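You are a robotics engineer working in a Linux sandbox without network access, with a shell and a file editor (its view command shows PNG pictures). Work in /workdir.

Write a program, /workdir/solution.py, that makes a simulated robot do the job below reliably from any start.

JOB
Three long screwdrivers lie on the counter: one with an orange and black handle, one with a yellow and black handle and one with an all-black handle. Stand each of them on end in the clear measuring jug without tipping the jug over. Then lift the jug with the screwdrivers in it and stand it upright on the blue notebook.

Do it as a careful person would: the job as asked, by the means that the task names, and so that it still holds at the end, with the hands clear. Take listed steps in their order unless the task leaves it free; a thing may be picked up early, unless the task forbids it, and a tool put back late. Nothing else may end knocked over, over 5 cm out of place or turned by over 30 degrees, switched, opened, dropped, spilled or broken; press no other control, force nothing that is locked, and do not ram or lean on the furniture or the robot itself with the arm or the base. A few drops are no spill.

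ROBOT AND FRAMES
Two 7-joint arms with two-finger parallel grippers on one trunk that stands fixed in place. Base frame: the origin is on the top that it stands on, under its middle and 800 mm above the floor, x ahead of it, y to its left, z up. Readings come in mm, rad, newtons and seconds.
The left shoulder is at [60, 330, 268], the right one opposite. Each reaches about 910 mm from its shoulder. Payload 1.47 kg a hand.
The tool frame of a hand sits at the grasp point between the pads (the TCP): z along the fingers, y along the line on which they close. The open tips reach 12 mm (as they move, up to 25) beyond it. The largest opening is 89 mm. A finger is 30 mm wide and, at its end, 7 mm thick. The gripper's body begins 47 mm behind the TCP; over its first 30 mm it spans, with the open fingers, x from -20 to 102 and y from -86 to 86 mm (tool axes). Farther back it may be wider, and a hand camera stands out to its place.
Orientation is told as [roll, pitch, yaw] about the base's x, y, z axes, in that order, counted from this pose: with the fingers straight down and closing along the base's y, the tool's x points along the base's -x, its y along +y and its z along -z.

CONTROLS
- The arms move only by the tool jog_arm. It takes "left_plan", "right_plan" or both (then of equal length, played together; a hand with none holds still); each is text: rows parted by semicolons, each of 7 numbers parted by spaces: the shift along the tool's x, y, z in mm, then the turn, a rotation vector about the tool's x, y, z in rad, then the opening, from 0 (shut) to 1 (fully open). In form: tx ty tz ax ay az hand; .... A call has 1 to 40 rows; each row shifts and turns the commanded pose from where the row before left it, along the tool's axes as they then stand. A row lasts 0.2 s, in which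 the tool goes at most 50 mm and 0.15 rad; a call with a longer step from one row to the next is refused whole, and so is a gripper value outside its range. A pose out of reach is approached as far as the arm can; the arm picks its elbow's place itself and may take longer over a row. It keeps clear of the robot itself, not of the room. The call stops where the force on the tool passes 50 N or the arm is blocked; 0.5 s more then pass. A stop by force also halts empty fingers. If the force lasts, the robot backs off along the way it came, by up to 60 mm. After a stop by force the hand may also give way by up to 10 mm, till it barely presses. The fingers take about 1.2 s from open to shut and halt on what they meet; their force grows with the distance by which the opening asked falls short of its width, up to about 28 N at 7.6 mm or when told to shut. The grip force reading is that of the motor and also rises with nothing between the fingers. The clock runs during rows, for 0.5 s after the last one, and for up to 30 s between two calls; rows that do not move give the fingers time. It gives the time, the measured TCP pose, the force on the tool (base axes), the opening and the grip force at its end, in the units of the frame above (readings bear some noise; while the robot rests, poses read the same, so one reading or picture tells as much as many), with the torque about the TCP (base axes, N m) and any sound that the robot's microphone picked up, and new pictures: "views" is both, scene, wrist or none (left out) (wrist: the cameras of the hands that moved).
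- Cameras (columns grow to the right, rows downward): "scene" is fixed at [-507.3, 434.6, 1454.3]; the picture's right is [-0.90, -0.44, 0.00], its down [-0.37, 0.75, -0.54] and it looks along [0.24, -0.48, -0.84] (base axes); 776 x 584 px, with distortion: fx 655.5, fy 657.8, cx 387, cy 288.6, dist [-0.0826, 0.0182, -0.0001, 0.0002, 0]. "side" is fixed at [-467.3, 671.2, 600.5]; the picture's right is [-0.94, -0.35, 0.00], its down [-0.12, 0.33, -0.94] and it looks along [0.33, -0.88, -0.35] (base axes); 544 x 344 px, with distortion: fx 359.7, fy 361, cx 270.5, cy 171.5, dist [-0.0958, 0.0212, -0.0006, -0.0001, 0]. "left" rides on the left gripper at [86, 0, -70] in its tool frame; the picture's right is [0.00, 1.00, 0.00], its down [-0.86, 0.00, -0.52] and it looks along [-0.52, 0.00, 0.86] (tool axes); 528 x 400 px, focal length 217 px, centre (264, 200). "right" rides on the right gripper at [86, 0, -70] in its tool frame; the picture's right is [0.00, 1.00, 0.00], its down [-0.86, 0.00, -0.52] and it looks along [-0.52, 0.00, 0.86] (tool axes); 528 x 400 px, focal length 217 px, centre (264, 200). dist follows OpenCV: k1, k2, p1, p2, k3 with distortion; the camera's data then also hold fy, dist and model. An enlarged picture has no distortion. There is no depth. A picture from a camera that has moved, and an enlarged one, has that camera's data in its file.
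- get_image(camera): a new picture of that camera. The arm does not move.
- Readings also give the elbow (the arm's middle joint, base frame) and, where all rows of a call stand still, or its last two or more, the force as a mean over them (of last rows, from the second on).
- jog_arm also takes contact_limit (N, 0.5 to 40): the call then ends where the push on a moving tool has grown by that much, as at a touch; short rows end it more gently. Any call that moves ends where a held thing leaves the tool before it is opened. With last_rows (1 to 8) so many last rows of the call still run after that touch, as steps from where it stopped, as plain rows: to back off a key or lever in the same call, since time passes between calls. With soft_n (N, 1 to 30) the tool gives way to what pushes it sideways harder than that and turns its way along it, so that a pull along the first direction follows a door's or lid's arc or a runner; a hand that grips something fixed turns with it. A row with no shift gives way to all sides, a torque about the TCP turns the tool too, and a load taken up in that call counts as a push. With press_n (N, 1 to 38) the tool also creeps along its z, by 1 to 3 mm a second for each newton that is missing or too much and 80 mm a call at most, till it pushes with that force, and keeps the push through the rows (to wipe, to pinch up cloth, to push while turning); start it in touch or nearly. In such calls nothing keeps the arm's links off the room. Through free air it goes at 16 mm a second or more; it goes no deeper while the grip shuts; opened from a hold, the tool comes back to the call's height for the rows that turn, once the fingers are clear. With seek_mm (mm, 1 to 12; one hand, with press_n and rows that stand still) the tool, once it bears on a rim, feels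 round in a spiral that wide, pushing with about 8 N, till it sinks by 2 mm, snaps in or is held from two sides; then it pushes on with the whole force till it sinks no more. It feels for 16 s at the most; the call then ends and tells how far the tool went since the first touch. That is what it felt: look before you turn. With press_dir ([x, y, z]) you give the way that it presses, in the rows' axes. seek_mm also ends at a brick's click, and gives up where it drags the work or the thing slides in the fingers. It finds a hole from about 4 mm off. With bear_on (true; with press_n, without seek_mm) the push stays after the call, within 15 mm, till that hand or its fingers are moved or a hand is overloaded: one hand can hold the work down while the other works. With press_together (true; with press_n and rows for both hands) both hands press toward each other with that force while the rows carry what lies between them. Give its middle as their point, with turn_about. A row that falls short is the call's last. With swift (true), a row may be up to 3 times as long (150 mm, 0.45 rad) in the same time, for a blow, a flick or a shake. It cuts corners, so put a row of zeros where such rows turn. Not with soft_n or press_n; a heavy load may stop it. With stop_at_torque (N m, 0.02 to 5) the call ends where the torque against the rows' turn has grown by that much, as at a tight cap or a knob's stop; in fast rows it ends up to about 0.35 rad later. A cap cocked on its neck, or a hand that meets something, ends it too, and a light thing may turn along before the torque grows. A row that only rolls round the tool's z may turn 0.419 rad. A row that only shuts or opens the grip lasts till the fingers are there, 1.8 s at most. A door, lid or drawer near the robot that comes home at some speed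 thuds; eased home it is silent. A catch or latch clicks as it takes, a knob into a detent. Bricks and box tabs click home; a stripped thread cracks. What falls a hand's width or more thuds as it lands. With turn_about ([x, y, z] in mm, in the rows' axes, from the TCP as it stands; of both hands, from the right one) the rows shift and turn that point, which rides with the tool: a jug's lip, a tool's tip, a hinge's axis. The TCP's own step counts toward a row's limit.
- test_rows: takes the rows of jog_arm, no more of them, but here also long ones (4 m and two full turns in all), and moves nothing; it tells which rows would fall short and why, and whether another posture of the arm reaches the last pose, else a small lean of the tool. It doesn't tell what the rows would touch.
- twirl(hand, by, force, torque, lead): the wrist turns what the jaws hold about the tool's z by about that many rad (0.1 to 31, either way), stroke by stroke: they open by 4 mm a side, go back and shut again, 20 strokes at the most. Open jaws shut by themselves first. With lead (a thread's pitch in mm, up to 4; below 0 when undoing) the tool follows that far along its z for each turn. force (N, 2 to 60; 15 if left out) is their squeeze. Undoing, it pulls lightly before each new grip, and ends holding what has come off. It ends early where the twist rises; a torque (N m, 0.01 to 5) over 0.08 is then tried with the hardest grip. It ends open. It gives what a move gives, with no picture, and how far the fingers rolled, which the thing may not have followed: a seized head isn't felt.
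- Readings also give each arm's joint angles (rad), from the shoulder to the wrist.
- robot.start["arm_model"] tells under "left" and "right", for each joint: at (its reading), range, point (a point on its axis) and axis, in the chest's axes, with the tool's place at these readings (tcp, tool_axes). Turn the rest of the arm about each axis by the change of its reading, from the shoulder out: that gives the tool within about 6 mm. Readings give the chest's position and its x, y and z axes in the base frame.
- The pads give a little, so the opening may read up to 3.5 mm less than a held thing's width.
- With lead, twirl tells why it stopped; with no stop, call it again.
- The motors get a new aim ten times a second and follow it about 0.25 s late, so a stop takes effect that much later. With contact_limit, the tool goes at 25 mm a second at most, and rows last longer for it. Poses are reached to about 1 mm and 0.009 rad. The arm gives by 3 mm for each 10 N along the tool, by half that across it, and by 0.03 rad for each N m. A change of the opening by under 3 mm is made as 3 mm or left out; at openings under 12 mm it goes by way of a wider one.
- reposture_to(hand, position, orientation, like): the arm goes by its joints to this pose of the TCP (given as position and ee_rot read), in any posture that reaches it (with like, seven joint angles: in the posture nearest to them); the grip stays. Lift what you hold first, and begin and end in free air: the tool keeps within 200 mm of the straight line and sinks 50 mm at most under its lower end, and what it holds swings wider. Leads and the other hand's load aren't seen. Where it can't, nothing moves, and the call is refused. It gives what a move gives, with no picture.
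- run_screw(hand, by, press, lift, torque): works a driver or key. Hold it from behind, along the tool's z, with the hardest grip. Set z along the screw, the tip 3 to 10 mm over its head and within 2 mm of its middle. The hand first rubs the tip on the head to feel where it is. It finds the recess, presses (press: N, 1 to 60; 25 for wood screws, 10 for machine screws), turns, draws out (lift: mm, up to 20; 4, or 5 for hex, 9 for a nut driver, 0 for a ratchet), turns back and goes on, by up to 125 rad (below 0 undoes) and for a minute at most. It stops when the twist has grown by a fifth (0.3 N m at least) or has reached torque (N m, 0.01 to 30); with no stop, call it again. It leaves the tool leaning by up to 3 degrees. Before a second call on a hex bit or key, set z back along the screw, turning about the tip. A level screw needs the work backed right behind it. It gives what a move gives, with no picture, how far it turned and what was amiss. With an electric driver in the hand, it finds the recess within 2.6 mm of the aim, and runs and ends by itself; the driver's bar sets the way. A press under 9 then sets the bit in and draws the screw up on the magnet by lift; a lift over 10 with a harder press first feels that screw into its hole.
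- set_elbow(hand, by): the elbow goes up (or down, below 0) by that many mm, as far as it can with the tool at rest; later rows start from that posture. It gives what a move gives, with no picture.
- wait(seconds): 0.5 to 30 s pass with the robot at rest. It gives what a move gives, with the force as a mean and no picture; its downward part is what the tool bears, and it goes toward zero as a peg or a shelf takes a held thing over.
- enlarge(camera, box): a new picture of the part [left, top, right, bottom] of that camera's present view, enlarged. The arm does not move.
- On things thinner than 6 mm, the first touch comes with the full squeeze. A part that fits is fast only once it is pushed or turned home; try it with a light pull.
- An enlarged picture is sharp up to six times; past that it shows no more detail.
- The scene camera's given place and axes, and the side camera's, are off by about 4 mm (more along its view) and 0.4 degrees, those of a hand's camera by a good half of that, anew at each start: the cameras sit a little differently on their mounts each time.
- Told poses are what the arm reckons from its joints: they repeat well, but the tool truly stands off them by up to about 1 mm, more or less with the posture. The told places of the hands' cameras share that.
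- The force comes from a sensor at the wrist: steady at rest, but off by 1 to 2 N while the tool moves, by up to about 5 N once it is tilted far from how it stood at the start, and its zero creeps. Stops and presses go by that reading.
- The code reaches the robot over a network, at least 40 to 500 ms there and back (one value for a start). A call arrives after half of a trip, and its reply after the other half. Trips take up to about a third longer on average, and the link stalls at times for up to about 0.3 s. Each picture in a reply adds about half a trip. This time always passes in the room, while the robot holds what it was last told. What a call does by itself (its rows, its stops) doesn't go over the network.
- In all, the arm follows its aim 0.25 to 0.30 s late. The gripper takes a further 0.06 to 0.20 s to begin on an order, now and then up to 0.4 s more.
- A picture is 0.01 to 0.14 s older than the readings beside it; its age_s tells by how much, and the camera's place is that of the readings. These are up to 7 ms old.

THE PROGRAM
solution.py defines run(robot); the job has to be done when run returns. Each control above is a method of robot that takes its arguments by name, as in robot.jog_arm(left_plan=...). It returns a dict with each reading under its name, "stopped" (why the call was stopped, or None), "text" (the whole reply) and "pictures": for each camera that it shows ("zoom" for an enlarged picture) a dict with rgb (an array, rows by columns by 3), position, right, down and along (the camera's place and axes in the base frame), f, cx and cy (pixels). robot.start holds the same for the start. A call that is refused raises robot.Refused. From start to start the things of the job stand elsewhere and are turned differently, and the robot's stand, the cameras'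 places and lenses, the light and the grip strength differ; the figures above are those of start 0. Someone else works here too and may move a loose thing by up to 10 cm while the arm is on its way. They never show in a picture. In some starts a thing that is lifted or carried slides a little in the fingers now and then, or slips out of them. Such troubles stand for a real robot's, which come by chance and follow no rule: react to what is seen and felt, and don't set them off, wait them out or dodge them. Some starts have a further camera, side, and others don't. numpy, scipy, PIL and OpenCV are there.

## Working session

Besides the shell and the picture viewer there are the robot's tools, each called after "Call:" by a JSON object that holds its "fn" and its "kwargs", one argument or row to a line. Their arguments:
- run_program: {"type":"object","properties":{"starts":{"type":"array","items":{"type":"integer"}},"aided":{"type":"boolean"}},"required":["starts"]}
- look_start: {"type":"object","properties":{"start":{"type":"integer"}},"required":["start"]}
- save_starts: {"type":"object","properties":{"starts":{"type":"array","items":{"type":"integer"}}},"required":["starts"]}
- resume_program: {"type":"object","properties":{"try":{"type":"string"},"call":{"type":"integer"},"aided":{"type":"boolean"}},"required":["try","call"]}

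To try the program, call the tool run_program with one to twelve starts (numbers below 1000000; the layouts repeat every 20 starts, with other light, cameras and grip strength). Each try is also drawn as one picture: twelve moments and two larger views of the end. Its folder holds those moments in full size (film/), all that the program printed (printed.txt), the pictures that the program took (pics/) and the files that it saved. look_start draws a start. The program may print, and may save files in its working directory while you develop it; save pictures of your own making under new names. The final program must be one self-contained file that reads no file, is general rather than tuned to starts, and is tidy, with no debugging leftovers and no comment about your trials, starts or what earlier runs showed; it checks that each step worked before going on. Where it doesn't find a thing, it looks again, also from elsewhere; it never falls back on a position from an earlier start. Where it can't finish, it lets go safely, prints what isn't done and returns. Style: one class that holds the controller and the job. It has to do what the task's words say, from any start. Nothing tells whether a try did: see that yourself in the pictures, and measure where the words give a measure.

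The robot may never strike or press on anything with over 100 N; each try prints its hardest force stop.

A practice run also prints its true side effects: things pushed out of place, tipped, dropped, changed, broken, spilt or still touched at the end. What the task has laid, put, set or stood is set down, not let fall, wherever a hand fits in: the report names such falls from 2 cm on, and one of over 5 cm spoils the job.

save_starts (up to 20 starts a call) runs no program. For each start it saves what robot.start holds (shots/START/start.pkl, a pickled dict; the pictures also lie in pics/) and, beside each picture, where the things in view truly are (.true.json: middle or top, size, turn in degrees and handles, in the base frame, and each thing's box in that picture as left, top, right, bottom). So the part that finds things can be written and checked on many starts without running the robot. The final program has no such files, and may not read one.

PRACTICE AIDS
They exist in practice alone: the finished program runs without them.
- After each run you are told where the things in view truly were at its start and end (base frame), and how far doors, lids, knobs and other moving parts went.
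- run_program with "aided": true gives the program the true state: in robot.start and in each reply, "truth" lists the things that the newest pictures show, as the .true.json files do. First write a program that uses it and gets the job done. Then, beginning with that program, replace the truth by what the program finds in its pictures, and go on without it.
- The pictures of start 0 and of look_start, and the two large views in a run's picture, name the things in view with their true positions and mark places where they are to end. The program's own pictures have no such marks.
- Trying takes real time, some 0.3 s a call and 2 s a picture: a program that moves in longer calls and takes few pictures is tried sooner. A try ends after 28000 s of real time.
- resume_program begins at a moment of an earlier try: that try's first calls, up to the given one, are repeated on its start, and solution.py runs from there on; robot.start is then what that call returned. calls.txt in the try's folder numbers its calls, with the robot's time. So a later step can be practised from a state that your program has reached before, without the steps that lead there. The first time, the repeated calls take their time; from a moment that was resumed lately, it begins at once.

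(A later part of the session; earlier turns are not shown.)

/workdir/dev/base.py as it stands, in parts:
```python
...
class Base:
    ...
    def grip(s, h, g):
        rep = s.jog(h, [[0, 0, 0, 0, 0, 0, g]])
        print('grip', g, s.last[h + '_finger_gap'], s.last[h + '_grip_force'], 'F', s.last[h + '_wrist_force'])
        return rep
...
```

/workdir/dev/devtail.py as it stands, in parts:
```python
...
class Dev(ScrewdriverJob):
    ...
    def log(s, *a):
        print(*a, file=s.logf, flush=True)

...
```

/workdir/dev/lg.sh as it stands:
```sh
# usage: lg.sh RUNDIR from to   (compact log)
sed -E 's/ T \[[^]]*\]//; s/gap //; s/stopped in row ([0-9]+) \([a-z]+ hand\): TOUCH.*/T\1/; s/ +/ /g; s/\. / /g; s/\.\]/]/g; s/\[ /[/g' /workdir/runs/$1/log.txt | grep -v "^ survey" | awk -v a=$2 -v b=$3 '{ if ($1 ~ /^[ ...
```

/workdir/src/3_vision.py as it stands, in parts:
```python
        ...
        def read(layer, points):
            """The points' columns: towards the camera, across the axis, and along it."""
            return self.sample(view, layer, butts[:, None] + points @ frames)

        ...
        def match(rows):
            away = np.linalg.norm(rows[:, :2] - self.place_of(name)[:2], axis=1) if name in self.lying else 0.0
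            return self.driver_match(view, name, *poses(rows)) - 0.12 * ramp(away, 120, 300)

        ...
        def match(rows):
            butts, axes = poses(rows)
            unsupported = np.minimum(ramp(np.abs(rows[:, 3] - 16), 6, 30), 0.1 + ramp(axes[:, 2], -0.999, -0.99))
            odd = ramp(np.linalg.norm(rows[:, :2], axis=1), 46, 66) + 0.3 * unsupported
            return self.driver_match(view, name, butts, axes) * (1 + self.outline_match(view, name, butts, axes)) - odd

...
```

Call:
{"fn": "run_program", "kwargs": {
  "starts": [29,37,25,20,32,24,26,28,30,35],
  "aided": true
}}

```text
start 29: the program ran to its end; ended at 374 s after 163 calls; force stops 0; side effects: none; picture: runs/018_start29/film.png
truly, at the start (base frame, mm): cross screwdriver middle [320.0, 170.0, 15.0], turned -180.0 degrees; measuring jug middle [520.0, 355.0, 73.0], turned -90.0 degrees; flat screwdriver middle [300.0, 290.0, 15.0], turned -180.0 degrees; nut driver middle [300.0, 450.0, 15.0], turned -180.0 degrees; notebook middle [660.0, 570.0, 7.0], turned -2.0 degrees; 60 watt test bulb middle [480.0, 50.0, 96.0], turned -180.0 degrees; test lamp middle [480.0, 50.0, 34.0], turned -180.0 degrees; counter test board fuse middle [610.0, 112.0, 70.0], turned -90.0 degrees; test lamp's white plug middle [211.0, -11.0, 19.0], turned -35.0 degrees
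truly, at the end (base frame, mm): cross screwdriver middle [652.0, 560.0, 107.0], turned 51.0 degrees; measuring jug middle [644.0, 596.0, 86.0], turned 62.0 degrees; flat screwdriver middle [661.0, 614.0, 122.0], turned -146.0 degrees; nut driver middle [624.0, 565.0, 120.0], turned 36.0 degrees; notebook middle [660.0, 570.0, 7.0], turned -2.0 degrees; shut inverter's cover screw middle [439.0, -240.0, 146.0], turned -90.0 degrees; shut inverter's cover middle [324.0, -370.0, 88.0], turned -90.0 degrees; shut inverter's cover screw middle [210.0, -240.0, 146.0], turned -90.0 degrees; shut inverter middle [340.0, -370.0, 76.0], turned -90.0 degrees; shut inverter fuse cap middle [479.0, -470.0, 83.0], turned -90.0 degrees; pen middle [660.0, 380.0, 5.0], turned -10.0 degrees; shut inverter's mains cord middle [533.0, -285.0, 10.0]; shut inverter's red lead middle [444.0, -518.0, 9.0]; black wing nut middle [370.0, -742.0, 229.0], turned -90.0 degrees; shut inverter's black lead middle [468.0, -534.0, 9.0]
faults ['jugdrop', 'jugshift2', 'nbshift'] 1
Setback: the jug has moved.
Setback: the left arm finds no way.
Setback: the jug has slipped or met something.
Done.
calls 163 clock 366.0 real 935

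start 37: the program ran to its end; ended at 534 s after 241 calls; force stops 0; side effects: none; picture: runs/018_start37/film.png
truly, at the start (base frame, mm): cross screwdriver middle [290.0, 147.0, 17.0], turned 3.0 degrees; measuring jug middle [520.0, 405.0, 73.0], turned -90.0 degrees; flat screwdriver middle [334.0, 292.0, 15.0], turned 14.0 degrees; nut driver middle [112.0, 645.0, 15.0], turned -63.0 degrees; notebook middle [575.0, 627.0, 7.0], turned -1.0 degrees; 60 watt test bulb middle [480.0, 100.0, 96.0], turned 180.0 degrees; shut inverter's cover screw middle [439.0, -190.0, 146.0], turned -90.0 degrees; test lamp middle [480.0, 100.0, 34.0], turned 180.0 degrees; test lamp cord middle [335.0, 87.0, 5.0]; counter test board fuse middle [610.0, 162.0, 70.0], turned -90.0 degrees; test lamp's white plug middle [211.0, 39.0, 19.0], turned -106.0 degrees; shut inverter's mains plug middle [210.0, -71.0, 19.0], turned 173.0 degrees; left counter socket switch middle [671.0, 85.0, 58.0], turned to -11.0 degrees (shut -11.0, open 11.0); right counter socket switch middle [671.0, 8.0, 58.0], turned to -11.0 degrees (shut -11.0, open 11.0); shut inverter power switch middle [171.0, -230.0, 109.0], turned to -11.0 degrees (shut -11.0, open 11.0); shut inverter's cover middle [324.0, -320.0, 88.0], turned -90.0 degrees
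truly, at the end (base frame, mm): cross screwdriver middle [548.0, 646.0, 116.0], turned -30.0 degrees; measuring jug middle [569.0, 612.0, 86.0], turned -119.0 degrees; flat screwdriver middle [590.0, 661.0, 119.0], turned -108.0 degrees; nut driver middle [555.0, 604.0, 121.0], turned 96.0 degrees; notebook middle [575.0, 627.0, 7.0], turned -1.0 degrees; red wing nut middle [270.0, -692.0, 229.0], turned -90.0 degrees; orange vent cap of cell 4 middle [278.0, -775.0, 212.0], turned -90.0 degrees; orange vent cap of cell 5 middle [278.0, -830.0, 212.0], turned -90.0 degrees; orange vent cap of cell 1 middle [362.0, -775.0, 212.0], turned -90.0 degrees; shut inverter's cover screw middle [209.0, -450.0, 146.0], turned -90.0 degrees; orange vent cap of cell 2 middle [362.0, -830.0, 212.0], turned -90.0 degrees; orange vent cap of cell 6 middle [278.0, -885.0, 212.0], turned -90.0 degrees; blue test battery middle [320.0, -790.0, 117.0], turned -90.0 degrees; shut inverter charge rate switch middle [171.0, -410.0, 109.0], turned to -11.0 degrees (shut -11.0, open 11.0); shut inverter's black lug middle [204.0, -595.0, 5.0], turned 180.0 degrees; shut inverter's red lug middle [204.0, -540.0, 5.0], turned 180.0 degrees
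truly, parts that move: left counter socket switch turns from -11 (shut) to 11 (open) degrees: -11 at the start, -11 to -11 on the way, -11 at the end; right counter socket switch turns from -11 (shut) to 11 (open) degrees: -11 at the start, -11 to -11 on the way, -11 at the end; shut inverter power switch turns from -11 (shut) to 11 (open) degrees: -11 at the start, -11 to -11 on the way, -11 at the end; shut inverter charge rate switch turns from -11 (shut) to 11 (open) degrees: -11 at the start, -11 to -11 on the way, -11 at the end; screwdriver drawer slides from 0 (shut) to 360 (open) mm: 0 at the start, 0 to 0 on the way, 0 at the end
faults ['jugdrop', 'jugshift', 'jugshift2', 'nbshift'] 0
Setback: the jug has moved.
Setback: the orange screwdriver does not land on the jug's floor.
Setback: the orange screwdriver has to be taken anew.
Setback: the jug has moved.
Setback: the jug has slipped or met something.
Done.
calls 241 clock 526.2 real 1424

start 25: the program ran to its end; ended at 1674 s after 797 calls; force stops 0; side effects: jug tipped; picture: runs/018_start25/film.png
truly, at the start (base frame, mm): cross screwdriver middle [-292.0, -93.0, 17.0], turned 177.0 degrees; measuring jug middle [-520.0, -355.0, 73.0], turned 90.0 degrees; flat screwdriver middle [-118.0, -289.0, 15.0], turned 13.0 degrees; nut driver middle [-300.0, -658.0, 15.0], turned -90.0 degrees; notebook middle [-571.0, -647.0, 7.0], turned 59.0 degrees
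truly, at the end (base frame, mm): cross screwdriver middle [-478.0, -432.0, 18.0], turned -108.0 degrees; measuring jug middle [-498.0, -471.0, 51.0], turned -26.0 degrees; flat screwdriver middle [-504.0, -418.0, 17.0], turned -105.0 degrees; nut driver middle [-454.0, -419.0, 21.0], turned -130.0 degrees; notebook middle [-571.0, -647.0, 7.0], turned 59.0 degrees; 60 watt test bulb middle [-480.0, -50.0, 96.0], turned 0.0 degrees; counter test board fuse middle [-610.0, -112.0, 70.0], turned 90.0 degrees; test lamp middle [-480.0, -50.0, 34.0], turned 0.0 degrees; test lamp cord middle [-340.0, -35.0, 5.0]; test lamp's white plug middle [-211.0, 11.0, 19.0], turned 148.0 degrees; steel screw dish middle [-660.0, -220.0, 11.0], turned 90.0 degrees; open inverter's cover screw middle [-673.0, -209.0, 10.0], turned 80.0 degrees; open inverter's cover screw middle [-673.0, -253.0, 10.0], turned 0.0 degrees; left counter socket switch middle [-671.0, -35.0, 58.0], turned to -11.0 degrees (shut -11.0, open 11.0); pen middle [-660.0, -380.0, 5.0], turned 170.0 degrees
truly, parts that move: left counter socket switch turns from -11 (shut) to 11 (open) degrees: -11 at the start, -11 to -11 on the way, -11 at the end; right counter socket switch turns from -11 (shut) to 11 (open) degrees: -11 at the start, -11 to -11 on the way, -11 at the end; shut inverter power switch turns from -11 (shut) to 11 (open) degrees: -11 at the start, -11 to -11 on the way, -11 at the end
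faults ['jugdrop', 'jugshift2', 'onnb'] 0
Setback: the yellow screwdriver is not well between the fingers.
Setback: fault: put on notebook.
Setback: the jug has moved.
Setback: the jug has slipped or met something.
Setback: no view shows the jug well.
Setback: no view shows the jug well.
Setback: no view shows the jug well.
Setback: no view shows the jug well.
Setback: no view shows the jug well.
Setback: no view shows the jug well.
Setback: no view shows the jug well.
Setback: no view shows the jug well.
Setback: no view shows the jug well.
Setback: no view shows the jug well.
Setback: no view shows the jug well.
Setback: no view shows the jug well.
Setback: no view shows the jug well.
Not done: the filled jug has not been seen standing on the notebook.
calls 797 clock 1673.4 real 5796

start 20: the program ran to its end; ended at 459 s after 228 calls; force stops 0; side effects: none; picture: runs/018_start20/film.png
truly, at the start (base frame, mm): cross screwdriver middle [-320.0, -220.0, 15.0], turned 0.0 degrees; measuring jug middle [-470.0, -516.0, 73.0], turned 0.0 degrees; flat screwdriver middle [-326.0, -359.0, 15.0], turned -96.0 degrees; nut driver middle [-111.0, -377.0, 15.0], turned -26.0 degrees; notebook middle [-660.0, -620.0, 7.0], turned 178.0 degrees
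truly, at the end (base frame, mm): cross screwdriver middle [-652.0, -627.0, 107.0], turned 3.0 degrees; measuring jug middle [-653.0, -607.0, 86.0], turned 107.0 degrees; flat screwdriver middle [-629.0, -643.0, 116.0], turned 73.0 degrees; nut driver middle [-668.0, -653.0, 132.0], turned 35.0 degrees; notebook middle [-660.0, -620.0, 7.0], turned 178.0 degrees; pen middle [-660.0, -430.0, 5.0], turned 170.0 degrees; open inverter's cover screw middle [-673.0, -303.0, 10.0], turned 0.0 degrees; open inverter's cover screw middle [-647.0, -281.0, 10.0], turned 40.0 degrees; steel screw dish middle [-660.0, -270.0, 11.0], turned 90.0 degrees
truly, parts that move: left counter socket switch turns from -11 (shut) to 11 (open) degrees: -11 at the start, -11 to -11 on the way, -11 at the end; right counter socket switch turns from -11 (shut) to 11 (open) degrees: -11 at the start, -11 to -11 on the way, -11 at the end
faults ['jugdrop', 'jugshift', 'jugshift2'] 0
Setback: the jug has moved.
Setback: the yellow screwdriver is not well between the fingers.
Setback: the fingers meet the jug's rim.
Setback: the jug has slipped or met something.
Done.
calls 228 clock 452.5 real 1153

start 32: the program ran to its end; ended at 393 s after 178 calls; force stops 0; side effects: none; picture: runs/018_start32/film.png
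truly, at the start (base frame, mm): cross screwdriver middle [294.0, 216.0, 15.0], turned 38.0 degrees; measuring jug middle [449.0, 463.0, 73.0], turned -146.0 degrees; flat screwdriver middle [136.0, 420.0, 15.0], turned 180.0 degrees; nut driver middle [432.0, 618.0, 15.0], turned 178.0 degrees; notebook middle [660.0, 620.0, 7.0], turned -2.0 degrees; 60 watt test bulb middle [480.0, 100.0, 96.0], turned -180.0 degrees; shut inverter's cover screw middle [439.0, -190.0, 146.0], turned -90.0 degrees; test lamp middle [480.0, 100.0, 34.0], turned -180.0 degrees; counter test board fuse middle [610.0, 162.0, 70.0], turned -90.0 degrees; test lamp's white plug middle [211.0, 39.0, 19.0], turned -37.0 degrees; shut inverter's cover screw middle [209.0, -190.0, 146.0], turned -90.0 degrees; test lamp cord middle [187.0, 91.0, 24.0]; shut inverter's mains plug middle [210.0, -71.0, 19.0], turned 173.0 degrees; left counter socket switch middle [671.0, 85.0, 58.0], turned to -11.0 degrees (shut -11.0, open 11.0); right counter socket switch middle [671.0, 8.0, 58.0], turned to -11.0 degrees (shut -11.0, open 11.0); shut inverter's cover middle [324.0, -320.0, 88.0], turned -90.0 degrees
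truly, at the end (base frame, mm): cross screwdriver middle [644.0, 617.0, 106.0], turned 120.0 degrees; measuring jug middle [638.0, 615.0, 86.0], turned -135.0 degrees; flat screwdriver middle [679.0, 618.0, 123.0], turned 147.0 degrees; nut driver middle [648.0, 655.0, 128.0], turned -107.0 degrees; notebook middle [660.0, 620.0, 7.0], turned -2.0 degrees; shut inverter's cover middle [324.0, -320.0, 88.0], turned -90.0 degrees; shut inverter's cover screw middle [439.0, -190.0, 146.0], turned -90.0 degrees; shut inverter fuse cap middle [478.0, -420.0, 83.0], turned -90.0 degrees; shut inverter's cover screw middle [209.0, -190.0, 146.0], turned -90.0 degrees; shut inverter middle [340.0, -320.0, 76.0], turned -90.0 degrees; pen middle [660.0, 430.0, 5.0], turned -10.0 degrees; shut inverter power switch middle [171.0, -230.0, 109.0], turned to -11.0 degrees (shut -11.0, open 11.0); black wing nut middle [370.0, -692.0, 229.0], turned -90.0 degrees; shut inverter's red lead middle [444.0, -468.0, 9.0]; red wing nut middle [270.0, -692.0, 229.0], turned -90.0 degrees; shut inverter's mains cord middle [533.0, -235.0, 10.0]
truly, parts that move: left counter socket switch turns from -11 (shut) to 11 (open) degrees: -11 at the start, -11 to -11 on the way, -11 at the end; right counter socket switch turns from -11 (shut) to 11 (open) degrees: -11 at the start, -11 to -11 on the way, -11 at the end; shut inverter power switch turns from -11 (shut) to 11 (open) degrees: -11 at the start, -11 to -11 on the way, -11 at the end; screwdriver drawer slides from 0 (shut) to 360 (open) mm: 0 at the start, 0 to 0 on the way, 0 at the end
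faults ['jugdrop', 'jugshift'] 1
Setback: the jug has moved.
Setback: the jug has slipped or met something.
Done.
calls 178 clock 385.0 real 1038

start 24: the program ran to its end; ended at 381 s after 175 calls; force stops 0; side effects: none; picture: runs/018_start24/film.png
truly, at the start (base frame, mm): cross screwdriver middle [310.0, 159.0, 15.0], turned 140.0 degrees; measuring jug middle [520.0, 405.0, 73.0], turned -90.0 degrees; flat screwdriver middle [382.0, 363.0, 15.0], turned -86.0 degrees; nut driver middle [178.0, 557.0, 15.0], turned 42.0 degrees; notebook middle [419.0, 664.0, 7.0], turned 165.0 degrees; 60 watt test bulb middle [480.0, 100.0, 96.0], turned -180.0 degrees; shut inverter's cover screw middle [439.0, -190.0, 146.0], turned -90.0 degrees; test lamp cord middle [351.0, 73.0, 5.0]; test lamp middle [480.0, 100.0, 34.0], turned -180.0 degrees; counter test board fuse middle [610.0, 162.0, 70.0], turned -90.0 degrees; test lamp's white plug middle [211.0, 39.0, 19.0], turned -42.0 degrees; shut inverter's mains plug middle [211.0, -71.0, 19.0], turned 173.0 degrees; shut inverter's cover middle [324.0, -320.0, 88.0], turned -90.0 degrees; right counter socket switch middle [671.0, 8.0, 58.0], turned to -11.0 degrees (shut -11.0, open 11.0); left counter socket switch middle [671.0, 85.0, 58.0], turned to -11.0 degrees (shut -11.0, open 11.0)
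truly, at the end (base frame, mm): cross screwdriver middle [416.0, 637.0, 112.0], turned 160.0 degrees; measuring jug middle [403.0, 632.0, 86.0], turned -89.0 degrees; flat screwdriver middle [429.0, 660.0, 122.0], turned -172.0 degrees; nut driver middle [400.0, 665.0, 119.0], turned -88.0 degrees; notebook middle [419.0, 664.0, 7.0], turned 165.0 degrees; red wing nut middle [270.0, -692.0, 229.0], turned -90.0 degrees; orange vent cap of cell 4 middle [278.0, -775.0, 212.0], turned -90.0 degrees; shut inverter's cover screw middle [439.0, -450.0, 146.0], turned -90.0 degrees; shut inverter's cover middle [324.0, -320.0, 88.0], turned -90.0 degrees; blue test battery middle [320.0, -790.0, 117.0], turned -90.0 degrees; shut inverter fuse cap middle [479.0, -420.0, 83.0], turned -90.0 degrees; shut inverter's red lug middle [204.0, -540.0, 5.0], turned -180.0 degrees; shut inverter's black lug middle [204.0, -595.0, 5.0], turned 180.0 degrees; shut inverter middle [340.0, -320.0, 76.0], turned -90.0 degrees; shut inverter's red lead middle [444.0, -468.0, 9.0]; shut inverter's black lead middle [468.0, -484.0, 9.0]
truly, parts that move: right counter socket switch turns from -11 (shut) to 11 (open) degrees: -11 at the start, -11 to -11 on the way, -11 at the end; left counter socket switch turns from -11 (shut) to 11 (open) degrees: -11 at the start, -11 to -11 on the way, -11 at the end; shut inverter power switch turns from -11 (shut) to 11 (open) degrees: -11 at the start, -11 to -11 on the way, -11 at the end; shut inverter charge rate switch turns from -11 (shut) to 11 (open) degrees: -11 at the start, -11 to -11 on the way, -11 at the end
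faults ['jugdrop'] 2
Setback: the hand does not get down to the yellow screwdriver.
Setback: the black screwdriver has to be taken anew.
Setback: the jug has slipped or met something.
Done.
calls 175 clock 373.2 real 953

start 26: the program ran to its end; ended at 1928 s after 845 calls; force stops 0; side effects: jug tipped; picture: runs/018_start26/film.png
truly, at the start (base frame, mm): 
truly, at the end (base frame, mm): cross screwdriver middle [593.0, 27.0, 12.0], turned 116.0 degrees; measuring jug middle [580.0, 69.0, 51.0], turned 22.0 degrees; flat screwdriver middle [573.0, 14.0, 22.0], turned 104.0 degrees; nut driver middle [611.0, 31.0, 30.0], turned 125.0 degrees; notebook middle [592.0, 267.0, 7.0], turned -170.0 degrees; shut inverter's cover screw middle [209.0, -590.0, 146.0], turned -90.0 degrees; shut inverter power switch middle [171.0, -630.0, 109.0], turned to -11.0 degrees (shut -11.0, open 11.0); shut inverter charge rate switch middle [171.0, -810.0, 109.0], turned to -11.0 degrees (shut -11.0, open 11.0); shut inverter's cover screw middle [209.0, -850.0, 146.0], turned -90.0 degrees; shut inverter's cover middle [324.0, -720.0, 88.0], turned -90.0 degrees; pen middle [669.0, 5.0, 4.0], turned -32.0 degrees; shut inverter middle [340.0, -720.0, 76.0], turned -90.0 degrees
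truly, parts that move: left counter socket switch turns from -11 (shut) to 11 (open) degrees: -11 at the start, -11 to -11 on the way, -11 at the end; shut inverter power switch turns from -11 (shut) to 11 (open) degrees: -11 at the start, -11 to -11 on the way, -11 at the end; shut inverter charge rate switch turns from -11 (shut) to 11 (open) degrees: -11 at the start, -11 to -11 on the way, -11 at the end
faults ['jugdrop', 'jugshift', 'nbshift'] 1
Setback: the yellow screwdriver is not well between the fingers.
Setback: the yellow screwdriver has slipped out.
Setback: the orange screwdriver has slipped out.
Setback: the jug has slipped or met something.
Setback: no view shows the jug well.
Setback: no view shows the jug well.
Setback: no view shows the jug well.
Setback: no view shows the jug well.
Setback: no view shows the jug well.
Setback: no view shows the jug well.
Setback: no view shows the jug well.
Setback: no view shows the jug well.
Setback: no view shows the jug well.
Setback: no view shows the jug well.
Setback: no view shows the jug well.
Setback: no view shows the jug well.
Setback: no view shows the jug well.
Setback: no view shows the jug well.
Not done: the filled jug has not been seen standing on the notebook.
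calls 845 clock 1926.3 real 6552

start 28: the program ran to its end; ended at 487 s after 226 calls; force stops 0; side effects: none; picture: runs/018_start28/film.png
truly, at the start (base frame, mm): cross screwdriver middle [286.0, 159.0, 16.0], turned 27.0 degrees; measuring jug middle [469.0, 537.0, 73.0], turned -4.0 degrees; flat screwdriver middle [402.0, 324.0, 15.0], turned -4.0 degrees; nut driver middle [264.0, 481.0, 15.0], turned -43.0 degrees; notebook middle [660.0, 620.0, 7.0], turned -2.0 degrees; 60 watt test bulb middle [480.0, 100.0, 96.0], turned 180.0 degrees; shut inverter's cover screw middle [439.0, -190.0, 146.0], turned -90.0 degrees; test lamp middle [480.0, 100.0, 34.0], turned 180.0 degrees; counter test board fuse middle [610.0, 162.0, 70.0], turned -90.0 degrees; right counter socket switch middle [671.0, 8.0, 58.0], turned to -11.0 degrees (shut -11.0, open 11.0); left counter socket switch middle [671.0, 85.0, 58.0], turned to -11.0 degrees (shut -11.0, open 11.0); test lamp cord middle [333.0, 84.0, 5.0]; shut inverter's cover screw middle [209.0, -190.0, 146.0], turned -90.0 degrees; test lamp's white plug middle [211.0, 39.0, 19.0], turned -155.0 degrees; shut inverter's mains plug middle [210.0, -71.0, 19.0], turned 173.0 degrees; shut inverter's cover middle [324.0, -320.0, 88.0], turned -90.0 degrees
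truly, at the end (base frame, mm): cross screwdriver middle [662.0, 625.0, 107.0], turned -157.0 degrees; measuring jug middle [665.0, 607.0, 86.0], turned -73.0 degrees; flat screwdriver middle [668.0, 599.0, 117.0], turned 158.0 degrees; nut driver middle [666.0, 649.0, 125.0], turned -112.0 degrees; notebook middle [660.0, 620.0, 7.0], turned -2.0 degrees; red wing nut middle [270.0, -692.0, 229.0], turned -90.0 degrees; black wing nut middle [370.0, -692.0, 229.0], turned -90.0 degrees; orange vent cap of cell 4 middle [278.0, -775.0, 212.0], turned -90.0 degrees; shut inverter's cover screw middle [209.0, -450.0, 146.0], turned -90.0 degrees; orange vent cap of cell 1 middle [362.0, -775.0, 212.0], turned -90.0 degrees; orange vent cap of cell 5 middle [278.0, -830.0, 212.0], turned -90.0 degrees; orange vent cap of cell 2 middle [362.0, -830.0, 212.0], turned -90.0 degrees; shut inverter charge rate switch middle [171.0, -410.0, 109.0], turned to -11.0 degrees (shut -11.0, open 11.0); shut inverter's cover middle [324.0, -320.0, 88.0], turned -90.0 degrees; orange vent cap of cell 6 middle [278.0, -885.0, 212.0], turned -90.0 degrees; blue test battery middle [320.0, -790.0, 117.0], turned -90.0 degrees
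truly, parts that move: right counter socket switch turns from -11 (shut) to 11 (open) degrees: -11 at the start, -11 to -11 on the way, -11 at the end; left counter socket switch turns from -11 (shut) to 11 (open) degrees: -11 at the start, -11 to -11 on the way, -11 at the end; shut inverter power switch turns from -11 (shut) to 11 (open) degrees: -11 at the start, -11 to -11 on the way, -11 at the end; shut inverter charge rate switch turns from -11 (shut) to 11 (open) degrees: -11 at the start, -11 to -11 on the way, -11 at the end; screwdriver drawer slides from 0 (shut) to 360 (open) mm: 0 at the start, 0 to 0 on the way, 0 at the end
faults ['jugdrop', 'jugshift', 'jugshift2'] 0
Setback: the black screwdriver has slipped out.
Setback: the orange screwdriver has slipped out.
Setback: the jug has moved.
Setback: the jug has slipped or met something.
Done.
calls 226 clock 478.8 real 1287

start 30: the program ran to its end; ended at 649 s after 325 calls; force stops 0; side effects: none; picture: runs/018_start30/film.png
truly, at the start (base frame, mm): cross screwdriver middle [314.0, 45.0, 15.0], turned -98.0 degrees; measuring jug middle [504.0, 124.0, 73.0], turned -3.0 degrees; flat screwdriver middle [139.0, 156.0, 15.0], turned 36.0 degrees; nut driver middle [370.0, 257.0, 15.0], turned -19.0 degrees; notebook middle [578.0, 476.0, 7.0], turned 51.0 degrees; 60 watt test bulb middle [480.0, -100.0, 96.0], turned 180.0 degrees; counter test board fuse middle [610.0, -38.0, 70.0], turned -90.0 degrees; test lamp middle [480.0, -100.0, 34.0], turned 180.0 degrees; left counter socket switch middle [670.0, -115.0, 58.0], turned to -11.0 degrees (shut -11.0, open 11.0); test lamp cord middle [350.0, -154.0, 5.0]; right counter socket switch middle [670.0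, -192.0, 58.0], turned to -11.0 degrees (shut -11.0, open 11.0); steel screw dish middle [660.0, 70.0, 11.0], turned -90.0 degrees
truly, at the end (base frame, mm): cross screwdriver middle [631.0, 415.0, 118.0], turned 123.0 degrees; measuring jug middle [626.0, 446.0, 86.0], turned 26.0 degrees; flat screwdriver middle [586.0, 450.0, 122.0], turned -43.0 degrees; nut driver middle [592.0, 410.0, 126.0], turned 53.0 degrees; notebook middle [578.0, 476.0, 7.0], turned 51.0 degrees; shut inverter's cover middle [324.0, -520.0, 88.0], turned -90.0 degrees; shut inverter middle [340.0, -520.0, 76.0], turned -90.0 degrees; shut inverter's cover screw middle [209.0, -650.0, 146.0], turned -90.0 degrees; shut inverter fuse cap middle [478.0, -620.0, 83.0], turned -90.0 degrees; pen middle [660.0, 230.0, 5.0], turned -10.0 degrees; shut inverter's mains cord middle [533.0, -435.0, 10.0]
truly, parts that move: left counter socket switch turns from -11 (shut) to 11 (open) degrees: -11 at the start, -11 to -11 on the way, -11 at the end; right counter socket switch turns from -11 (shut) to 11 (open) degrees: -11 at the start, -11 to -11 on the way, -11 at the end
faults ['jugdrop', 'jugshift2', 'nbshift'] 2
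Setback: the yellow screwdriver has slipped out.
Setback: the black screwdriver has slipped out.
Setback: stopped (left hand): the held thing left the tool; the commanded pose is now the measured one.
Setback: the yellow screwdriver has slipped out.
Setback: the yellow screwdriver has to be taken anew.
Setback: the yellow screwdriver has slipped out.
Setback: the jug does not come up.
Setback: the jug has slipped or met something.
Done.
calls 325 clock 642.5 real 1709

start 35: the program ran to its end; ended at 486 s after 231 calls; force stops 0; side effects: none; picture: runs/018_start35/film.png
truly, at the start (base frame, mm): cross screwdriver middle [289.0, 209.0, 15.0], turned -154.0 degrees; measuring jug middle [520.0, 405.0, 73.0], turned -90.0 degrees; flat screwdriver middle [320.0, 453.0, 15.0], turned -80.0 degrees; nut driver middle [96.0, 494.0, 15.0], turned -36.0 degrees; notebook middle [557.0, 637.0, 7.0], turned 30.0 degrees; 60 watt test bulb middle [480.0, 100.0, 96.0], turned -180.0 degrees; shut inverter's cover screw middle [210.0, -190.0, 146.0], turned -90.0 degrees; shut inverter's cover screw middle [439.0, -190.0, 146.0], turned -90.0 degrees; test lamp's white plug middle [211.0, 39.0, 19.0], turned -35.0 degrees; test lamp cord middle [190.0, 98.0, 24.0]; shut inverter's mains plug middle [211.0, -71.0, 19.0], turned 173.0 degrees; shut inverter power switch middle [171.0, -230.0, 109.0], turned to -11.0 degrees (shut -11.0, open 11.0); test lamp middle [480.0, 100.0, 34.0], turned -180.0 degrees
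truly, at the end (base frame, mm): cross screwdriver middle [548.0, 648.0, 103.0], turned -38.0 degrees; measuring jug middle [552.0, 626.0, 86.0], turned -105.0 degrees; flat screwdriver middle [518.0, 635.0, 121.0], turned -14.0 degrees; nut driver middle [556.0, 667.0, 122.0], turned -136.0 degrees; notebook middle [557.0, 637.0, 7.0], turned 30.0 degrees; shut inverter's cover screw middle [439.0, -450.0, 146.0], turned -90.0 degrees; black wing nut middle [370.0, -692.0, 229.0], turned -90.0 degrees; red wing nut middle [270.0, -692.0, 229.0], turned -90.0 degrees; shut inverter's cover middle [324.0, -320.0, 88.0], turned -90.0 degrees; shut inverter fuse cap middle [479.0, -420.0, 83.0], turned -90.0 degrees; pen middle [660.0, 430.0, 5.0], turned -10.0 degrees; shut inverter middle [340.0, -320.0, 76.0], turned -90.0 degrees; orange vent cap of cell 1 middle [362.0, -775.0, 212.0], turned -90.0 degrees; shut inverter's cover screw middle [439.0, -190.0, 146.0], turned -90.0 degrees; orange vent cap of cell 4 middle [278.0, -775.0, 212.0], turned -90.0 degrees; shut inverter's cover screw middle [210.0, -190.0, 146.0], turned -90.0 degrees
truly, parts that move: shut inverter power switch turns from -11 (shut) to 11 (open) degrees: -11 at the start, -11 to -11 on the way, -11 at the end; left cupboard door turns from 0 (shut) to 105 (open) degrees: 0 at the start, 0 to 0 on the way, 0 at the end; left counter socket switch turns from -11 (shut) to 11 (open) degrees: -11 at the start, -11 to -11 on the way, -11 at the end; shut inverter charge rate switch turns from -11 (shut) to 11 (open) degrees: -11 at the start, -11 to -11 on the way, -11 at the end
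faults ['jugdrop'] 0
Setback: the jug has slipped or met something.
Setback: the jug has moved.
Setback: the jug with all three screwdrivers is not seen on the notebook.
Done.
calls 231 clock 479.1 real 1328
```

```bash
cd /workdir; for s in 29 37 25 20 32 24 26 28 30 35; do echo "== $s"; grep -A3 "FAULT jugdrop" runs/018_start$s/log.txt | sed -E 's/ T \[[^]]*\]//' | cut -c1-120 | sed -n '1p;4p'; grep -A14 "FAULT jugdrop" runs/018_start$s/log.txt | grep -m1 "survey" | cut -c1-100; done; for s in 25 20 26; do grep -B7 "SETBACK.*not well" runs/018_start$s/log.txt | sed -E 's/ T \[[^]]*\]//' | cut -c1-130; done
```

```text
== 29
FAULT jugdrop 6 6
150 jog l glide/set_opening [614. 597. 175.] gap 12.4 F [-1.4, 0.8, 2.4]  rows 1 lim None 
   survey 158 ['jug', 'notebook'] [jug [-1. -1.] yaw 2 z 13/13 tilt 0] nb [-4.  0.] [735, 825]
== 37
FAULT jugdrop 5 6
207 jog l glide/set_opening [576. 578. 173.] gap 6.3 F [-0.3, 0.6, -0.6]  rows 1 lim None 
   survey 214 ['jug', 'notebook'] [jug [7. 1.] yaw 2 z 13/13 tilt 0] nb [-3. -1.] [735, 885]
== 25
FAULT jugdrop 5 6
172 jog r glide/set_opening [-531. -551.  173.] gap 6.0 F [0.2, -0.1, 0.4]  rows 1 lim None 
   survey 179 ['notebook'] [jug [ 52. 132.] yaw 38 z 13/-29 tilt 86] nb [-0. -2.] [745, 835]
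== 20
FAULT jugdrop 4 6
193 jog r glide/set_opening [-546. -543.  176.] gap 6.8 F [0.3, 0.0, 0.1]  rows 1 lim None 
   survey 200 ['jug', 'notebook'] [jug [98. 42.] yaw 80 z 13/0 tilt 0] nb [1. 3.] [735, 895]
== 32
FAULT jugdrop 1 6
143 jog l glide/set_opening [439. 497. 173.] gap 6.3 F [0.6, 0.4, -0.3]  rows 1 lim None 
   survey 150 ['notebook'] [jug [2. 3.] yaw 2 z 0/0 tilt 0] nb [-2. -6.] [745, 875]
== 24
FAULT jugdrop 6 6
160 jog l glide/set_opening [373. 621. 174.] gap 5.5 F [0.4, -0.4, 0.7]  rows 1 lim None 
   survey 167 ['jug'] [jug [-0. -1.] yaw 2 z 13/13 tilt 0] nb [4. 6.] [755, 875]
== 26
FAULT jugdrop 3 6
185 jog l glide/set_opening [563. 222. 172.] gap 4.7 F [-0.2, 0.1, -0.2]  rows 1 lim None 
   survey 192 ['notebook'] [jug [ -11. -105.] yaw 37 z 0/-29 tilt 86] nb [-0. -1.] [745, 485]
== 28
FAULT jugdrop 6 6
184 jog l glide/set_opening [608. 660. 173.] gap 4.9 F [-1.3, 0.4, 0.2]  rows 1 lim None 
   survey 192 ['jug', 'notebook'] [jug [2. 1.] yaw 1 z 13/13 tilt 0] nb [-39.   2.] [745, 875]
== 30
FAULT jugdrop 6 6
296 jog l glide/set_opening [624. 467. 170.] gap 6.0 F [-0.1, -0.8, 1.0]  rows 1 lim None 
   survey 305 ['jug'] [jug [1. 5.] yaw 1 z 13/13 tilt 0] nb [-26.  64.] [735, 675]
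== 35
FAULT jugdrop 2 6
124 jog l glide/set_opening [579. 456. 173.] gap 5.6 F [-0.2, 0.3, -0.8]  rows 1 lim None 
   survey 131 ['notebook'] [jug [ 3. -6.] yaw 18 z 0/-17 tilt 16] nb [-4. -7.] [735, 925]
   lying 12 fine_aim 0.83 [yellow grip [ 3. -0. -0.] tip [ 3. -0. -0.] ] change [1. 4. 0.]
13 jog r glide/glide [-195. -305.   86.] gap 61.9 F [0.1, 0.1, -0.2]  rows 3 lim None 
14 jog r glide/glide [-195. -305.   39.] gap 61.9 F [-0.1, 0.1, -0.2]  rows 13 lim 5 STOP stopped in row 13 (right hand): TOUCH no
15 jog r glide/glide [-196. -305.   40.] gap 61.9 F [0.3, 0.1, -0.2]  rows 1 lim None 
16 jog r pick_up/set_opening [-196. -305.   41.] gap 24.7 F [0.8, 0.6, 4.2]  rows 1 lim None 
17 jog r pick_up/set_opening [-196. -305.   41.] gap 61.6 F [0.2, 0.1, 0.0]  rows 1 lim None 
18 jog r glide/glide [-195. -305.  120.] gap 61.6 F [0.1, 0.0, -0.5]  rows 7 lim None 
SETBACK RuntimeError('the yellow screwdriver is not well between the fingers')
63 jog r pick_up/set_opening [-318. -283.  117.] gap 61.6 F [0.4, 0.6, 0.2]  rows 1 lim None 
   lying 64 fine_aim 0.94 [yellow grip [-1. -3. -0.] tip [ 0. -3. -0.] ] change [ 2. -1.  0.]
65 jog r glide/glide [-318. -282.   83.] gap 61.6 F [0.5, 0.5, -0.3]  rows 3 lim None 
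66 jog r glide/glide [-318. -283.   32.] gap 61.6 F [0.6, 0.9, 0.2]  rows 13 lim 5 
67 jog r pick_up/set_opening [-318. -284.   32.] gap 0.0 F [0.5, 0.5, 0.1]  rows 1 lim None 
68 jog r pick_up/set_opening [-318. -284.   32.] gap 61.9 F [0.6, 0.6, 0.1]  rows 1 lim None 
69 jog r glide/glide [-317. -283.  117.] gap 61.9 F [0.8, 0.4, -0.2]  rows 8 lim None 
SETBACK RuntimeError('the yellow screwdriver is not well between the fingers')
13 jog l pick_up/set_opening [106. -88. 121.] gap 61.9 F [0.0, -0.2, 0.1]  rows 1 lim None 
   lying 14 fine_aim 0.63 [yellow grip [ 0. -1. -0.] tip [ 0.  5. -0.] ] change [ 3. -0.  0.]
15 jog l glide/glide [106. -89.  86.] gap 61.9 F [-0.3, -0.2, 0.2]  rows 3 lim None 
16 jog l glide/glide [106. -88.  38.] gap 61.9 F [-0.1, -0.3, 0.2]  rows 13 lim 5 
17 jog l pick_up/set_opening [106. -88.  38.] gap 0.0 F [0.0, -0.3, 0.2]  rows 1 lim None 
18 jog l pick_up/set_opening [106. -88.  38.] gap 61.6 F [0.0, -0.4, 0.2]  rows 1 lim None 
19 jog l glide/glide [106. -87. 121.] gap 61.6 F [-0.1, -0.5, 0.0]  rows 7 lim None 
SETBACK RuntimeError('the yellow screwdriver is not well between the fingers')
```

```bash
cd /workdir && cat > dev/slips.py <<'EOF'
import glob,re,sys
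for d in sorted(glob.glob('/workdir/runs/'+sys.argv[1])):
    try: L=open(d+'/log.txt').read().split('\n')
    except FileNotFoundError: continue
    C=[float(l.split()[1]) for l in open(d+'/calls.txt') if re.match(r'\d+ [\d.]+ s',l)]
    ref=0; grip=None; out=[]
    for l in L:
        m=re.match(r'(\d+) ',l)
        if not m: continue
        if 'REFUSED' in l: ref+=1; continue
        t=C[min(int(m[1])-1-ref,len(C)-1)]
        g=re.search(r'\[\s*(-?[\d.]+)\s+(-?[\d.]+)\s+(-?[\d.]+)\] gap ([\d.]+)',l)
        if not g: continue
        z,gap=float(g[3]),float(g[4])
        if ('pick_up/set_opening' in l and 20<gap<39) or 'carry_jug/set_opening' in l: grip=(t,'J' if 'carry' in l else 'd'); last=t
        elif grip and ('left the tool' in l or gap<1): out.append('%s SLIP@%s %.0f-%.0fs z%.0f'%(grip[1],m[1],last-grip[0],t-grip[0],z)); grip=None
        elif grip and ('let_go' in l or 'move_jug/set_op' in l): out.append('%s %.0fs'%(grip[1],t-grip[0])); grip=None
        last=t
    if any('SLIP' in o for o in out): print(d[-11:],' | '.join(out))
EOF
python dev/slips.py '0[01]*'; grep -B12 -A3 "SETBACK.*not come up" runs/018_start30/log.txt | cut -c1-210
```

```text
013_start26 d 34s | d 38s | d SLIP@90 0-2s z119 | d 29s | d 38s | J 22s
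013_start27 d 24s | d 36s | d SLIP@80 2-7s z146 | d SLIP@97 0-2s z108 | d 31s | d 36s | J 23s
017_start29 d SLIP@17 2-8s z149 | d SLIP@34 0-2s z116 | d 30s | d 30s | d SLIP@112 0-2s z107 | d 22s | d 20s | d SLIP@177 2-8s z117 | d 17s | d SLIP@214 0-2s z109 | d 20s
017_start37 d 23s | d 36s | d SLIP@103 2-8s z116 | d SLIP@123 2-9s z120 | d 18s | d 32s | d SLIP@204 11-13s z61 | d 19s | d 19s | d 19s | d 19s | d 20s
018_start26 d SLIP@37 0-2s z82 | d 35s | d SLIP@87 0-2s z103 | d 40s | d 39s | J 19s
018_start28 d 5s | d 31s | d 38s | d SLIP@102 0-1s z87 | d 46s | J 17s | J 28s
018_start30 d 35s | d SLIP@51 0-2s z90 | d SLIP@66 0-2s z97 | d SLIP@87 2-8s z146 | d SLIP@107 0-2s z95 | d 37s | d 21s | d SLIP@189 0-1s z79 | d 34s | J SLIP@259 0-2s z174 | J 15s
   plan move_jug 39 [0.3, 0.3, 0.4]
253 rep l move_jug/move_jug [577. 178. 265.] gap 27.6 F [-0.1, -1.0, 0.5] T [0.15, -0.01, -0.01]  dq 0.03 
   jug 254 check_jug_in_place 0.16 [-38. -12.] [jug [0. 2.] yaw 0 z 0/0 tilt 0]
   jug 255 jug_in_scene 0.20 [-41. -23.] [jug [ 3. 12.] yaw 3 z 0/0 tilt 0]
256 jog l glide/glide [570. 173. 135.] gap 27.6 F [0.0, -0.7, 0.8] T [0.13, -0.01, 0.0]  rows 28 lim 2.5 
257 wait [0.0, -0.6, 0.7] [0.1, 0.0, 0.0] [0.4, 0.3, 0.3] [-0.03, 0.07, 0.03]
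258 jog l carry_jug/set_opening [570. 172. 135.] gap 0.0 F [0.0, -0.5, 0.8] T [0.08, -0.01, 0.0]  rows 1 lim None 
259 jog l glide/glide [571. 173. 174.] gap 0.0 F [0.2, -0.9, 0.0] T [0.14, 0.04, -0.01]  rows 8 lim None 
260 wait [0.3, -0.9, 0.1] [0.14, 0.04, -0.01] [0.2, 0.2, 0.3] [-0.02, 0.04, 0.03]
261 wait [0.2, -0.9, 0.1] [0.14, 0.02, -0.01] [0.3, 0.2, 0.2] [-0.02, 0.06, 0.02]
262 jog l move_jug/set_opening [570. 173. 173.] gap 28.1 F [0.3, -0.8, 0.2] T [0.13, 0.04, -0.01]  rows 1 lim None 
263 jog l glide/glide [577. 179. 304.] gap 28.1 F [0.4, -0.9, 0.7] T [0.15, 0.06, -0.01]  rows 14 lim None 
SETBACK RuntimeError('the jug does not come up')
TASK handle_jug  263
264 jog l take_hand/set_opening [577. 179. 303.] gap 88.8 F [0.3, -0.6, 0.5] T [0.1, 0.05, -0.01]  rows 1 lim None 
   plan look_at 40 [0.5, 0.6, 0.6]
```

```bash
cd /workdir && grep -B9 -A12 "SETBACK.*no way" runs/018_start29/log.txt | sed -E 's/ T \[[^]]*\]//' | cut -c1-170; echo; bash dev/lg.sh 018_start37 78 112 150 | grep -v "wait\|set_opening"; grep -n "FAULT jugshift " runs/018_start37/log.txt
```

```text
   jug 127 inspect_jug 0.89 [0. 0.] [jug [-1. -0.] yaw 0 z 0/0 tilt 0]
   standing 127 0.45 [orange grip [ 0. -0.  1.] tip [-9.  4.  0.] ] side -170 lean 7 tip [-23.  -4.]
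   standing 127 0.54 [yellow grip [-2.  1.  2.] tip [-12.  -5.   1.] ] side -95 lean 10 tip [  5. -18.]
   standing 127 0.63 [black grip [-0. -5.  6.] tip [-8.  9.  1.] ] side 100 lean 20 tip [-1.  4.]
   jug 128 jug_in_scene 0.51 [ 1. -2.] [jug [-2.  2.] yaw 0 z 0/0 tilt 0]
   in jug ['black', 'yellow', 'orange']
FAULT nbshift [38.5 -5.2  0. ]
129 jog l move_jug/set_opening [484. 425. 311.] gap 28.4 F [0.9, 0.6, -0.1]  rows 1 lim None 
   plan move_jug 0 []
SETBACK RuntimeError('the left arm finds no way')
TASK handle_jug  129
130 jog l take_hand/set_opening [484. 425. 311.] gap 88.7 F [1.1, 0.6, -0.1]  rows 1 lim None 
   plan look_at 40 [1.4, 1.7, 1.7]
131 rep l inspect/look_at [647. 530. 241.] gap 88.7 F [-0.7, 0.2, 0.4]  dq 0.01 
   survey 133 ['jug', 'notebook'] [jug [-1. -0.] yaw 0 z 0/0 tilt 0] nb [-4. -4.] [735, 825]
   plan look_at 40 [0.4, 0.6, 0.6]
134 rep l inspect/look_at [596. 487. 270.] gap 88.7 F [0.1, 0.4, -0.2]  dq 0.01 
135 rep l inspect/look_at [540. 434. 311.] gap 88.7 F [0.5, 0.8, -0.6]  dq 0.03 
   survey 137 ['jug', 'notebook'] [jug [-1. -0.] yaw 0 z 0/0 tilt 0] nb [-3.  3.] [735, 825]
   jug 138 inspect_jug 0.88 [0. 0.] [jug [-1. -0.] yaw 0 z 0/0 tilt 0]
   standing 138 0.41 [orange grip [-1.  0.  1.] tip [-10.   8.   0.] ] side -170 lean 7 tip [-22.  -8.]
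   standing 138 0.56 [yellow grip [-2.  1.  2.] tip [-7. -5.  1.] ] side -93 lean 10 tip [  0. -18.]

78 jog l glide/glide [222 143 36] 61.9 F [-0.2, 0.3, -0.1] rows 13 lim 5 
80 jog l glide/glide [221 143 122] 33.6 F [0.0, 0.1, -1.1] rows 8 lim None 
 held 82 0.78 flip +1 slant 105 tip change 58 along -19
 plan bring_over_jug 32 [4.7, 4.8, 5.0]
83 rep l stand_in_jug/bring_over_jug [279 294 140] 33.2 F [-0.4, 0.7, -1.4] dq 0.02 
84 rep l stand_in_jug/bring_over_jug [513 397 402] 31.9 F [-1.4, 1.9, -1.5] dq 0.01 
 held 86 0.53 flip +1 slant 78 tip change 59 along -14
 plan bring_over_jug 39 [2.1, 2.8, 3.0]
87 rep l stand_in_jug/bring_over_jug [520 409 400] 31.9 F [-0.7, 1.4, -1.7] dq 0.05 
 held 89 0.63 flip +1 slant 53 tip change 1 along 1
 jug 90 jug_in_scene 0.66 [-10 10] [jug [10 -11] yaw 18 z 0/0 tilt 0]
91 jog l glide/glide [520 408 204] 31.9 F [-0.8, 1.1, -1.6] rows 26 lim 4 STOP T26
92 jog l glide/glide [520 408 400] 31.9 F [-0.8, 1.3, -2.0] rows 20 lim None 
SETBACK RuntimeError("the orange screwdriver does not land on the jug's floor")
TASK handle_driver orange 92
 plan look_at 40 [0.5, 0.6, 0.6]
93 rep l inspect/look_at [480 409 356] 31.9 F [-0.4, 0.9, -1.3] dq 0.01 
94 rep l inspect/look_at [446 395 322] 31.9 F [-0.4, 0.5, -1.3] dq 0.02 
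 jug 97 inspect_jug 0.89 [0 0] [jug [0 -1] yaw 3 z 0/0 tilt 0]
 standing 97 0.64 [yellow grip [1 -2 3] tip [-8 6 -0] ] side 97 lean 17 tip [3 6]
 jug 98 jug_in_scene 0.63 [-10 10] [jug [10 -11] yaw 0 z 0/0 tilt 0]
 in jug ['yellow']
 held 100 0.43 flip +1 slant 53 tip change 68 along -20
 held 102 0.44 flip +1 slant 53 tip change 62 along -19
 plan lay_down 25 [3.0, 3.1, 3.3]
103 rep l bring_over_jug/lay_down [406 352 256] 31.9 F [-0.2, 0.3, -0.5] dq 0.04 
104 rep l bring_over_jug/lay_down [315 375 88] 31.9 F [0.1, 0.5, -0.6] dq 0.01 
105 jog l glide/glide [314 376 47] 31.9 F [-0.1, 1.0, 1.5] rows 5 lim 4 STOP T5
107 jog l glide/glide [314 376 47] 31.9 F [0.1, 1.1, 0.8] rows 28 lim 2 STOP T2
109 jog l glide/glide [314 375 86] 61.9 F [0.0, 0.7, 0.3] rows 2 lim None 
SETBACK RuntimeError('the orange screwdriver has to be taken anew')
TASK handle_driver black 109
 plan look_at 40 [0.7, 0.7, 0.7]
111 rep l inspect/look_at [390 482 172] 88.8 F [-0.1, 0.5, 0.6] dq 0.04 
112 rep l inspect/look_at [55 734 257] 88.8 F [-0.2, 0.1, 0.1] dq 0.07 
 plan pick_up 29 [0.4, 0.7, 0.8]
28:FAULT jugshift [24.3 76.8  0. ]
```

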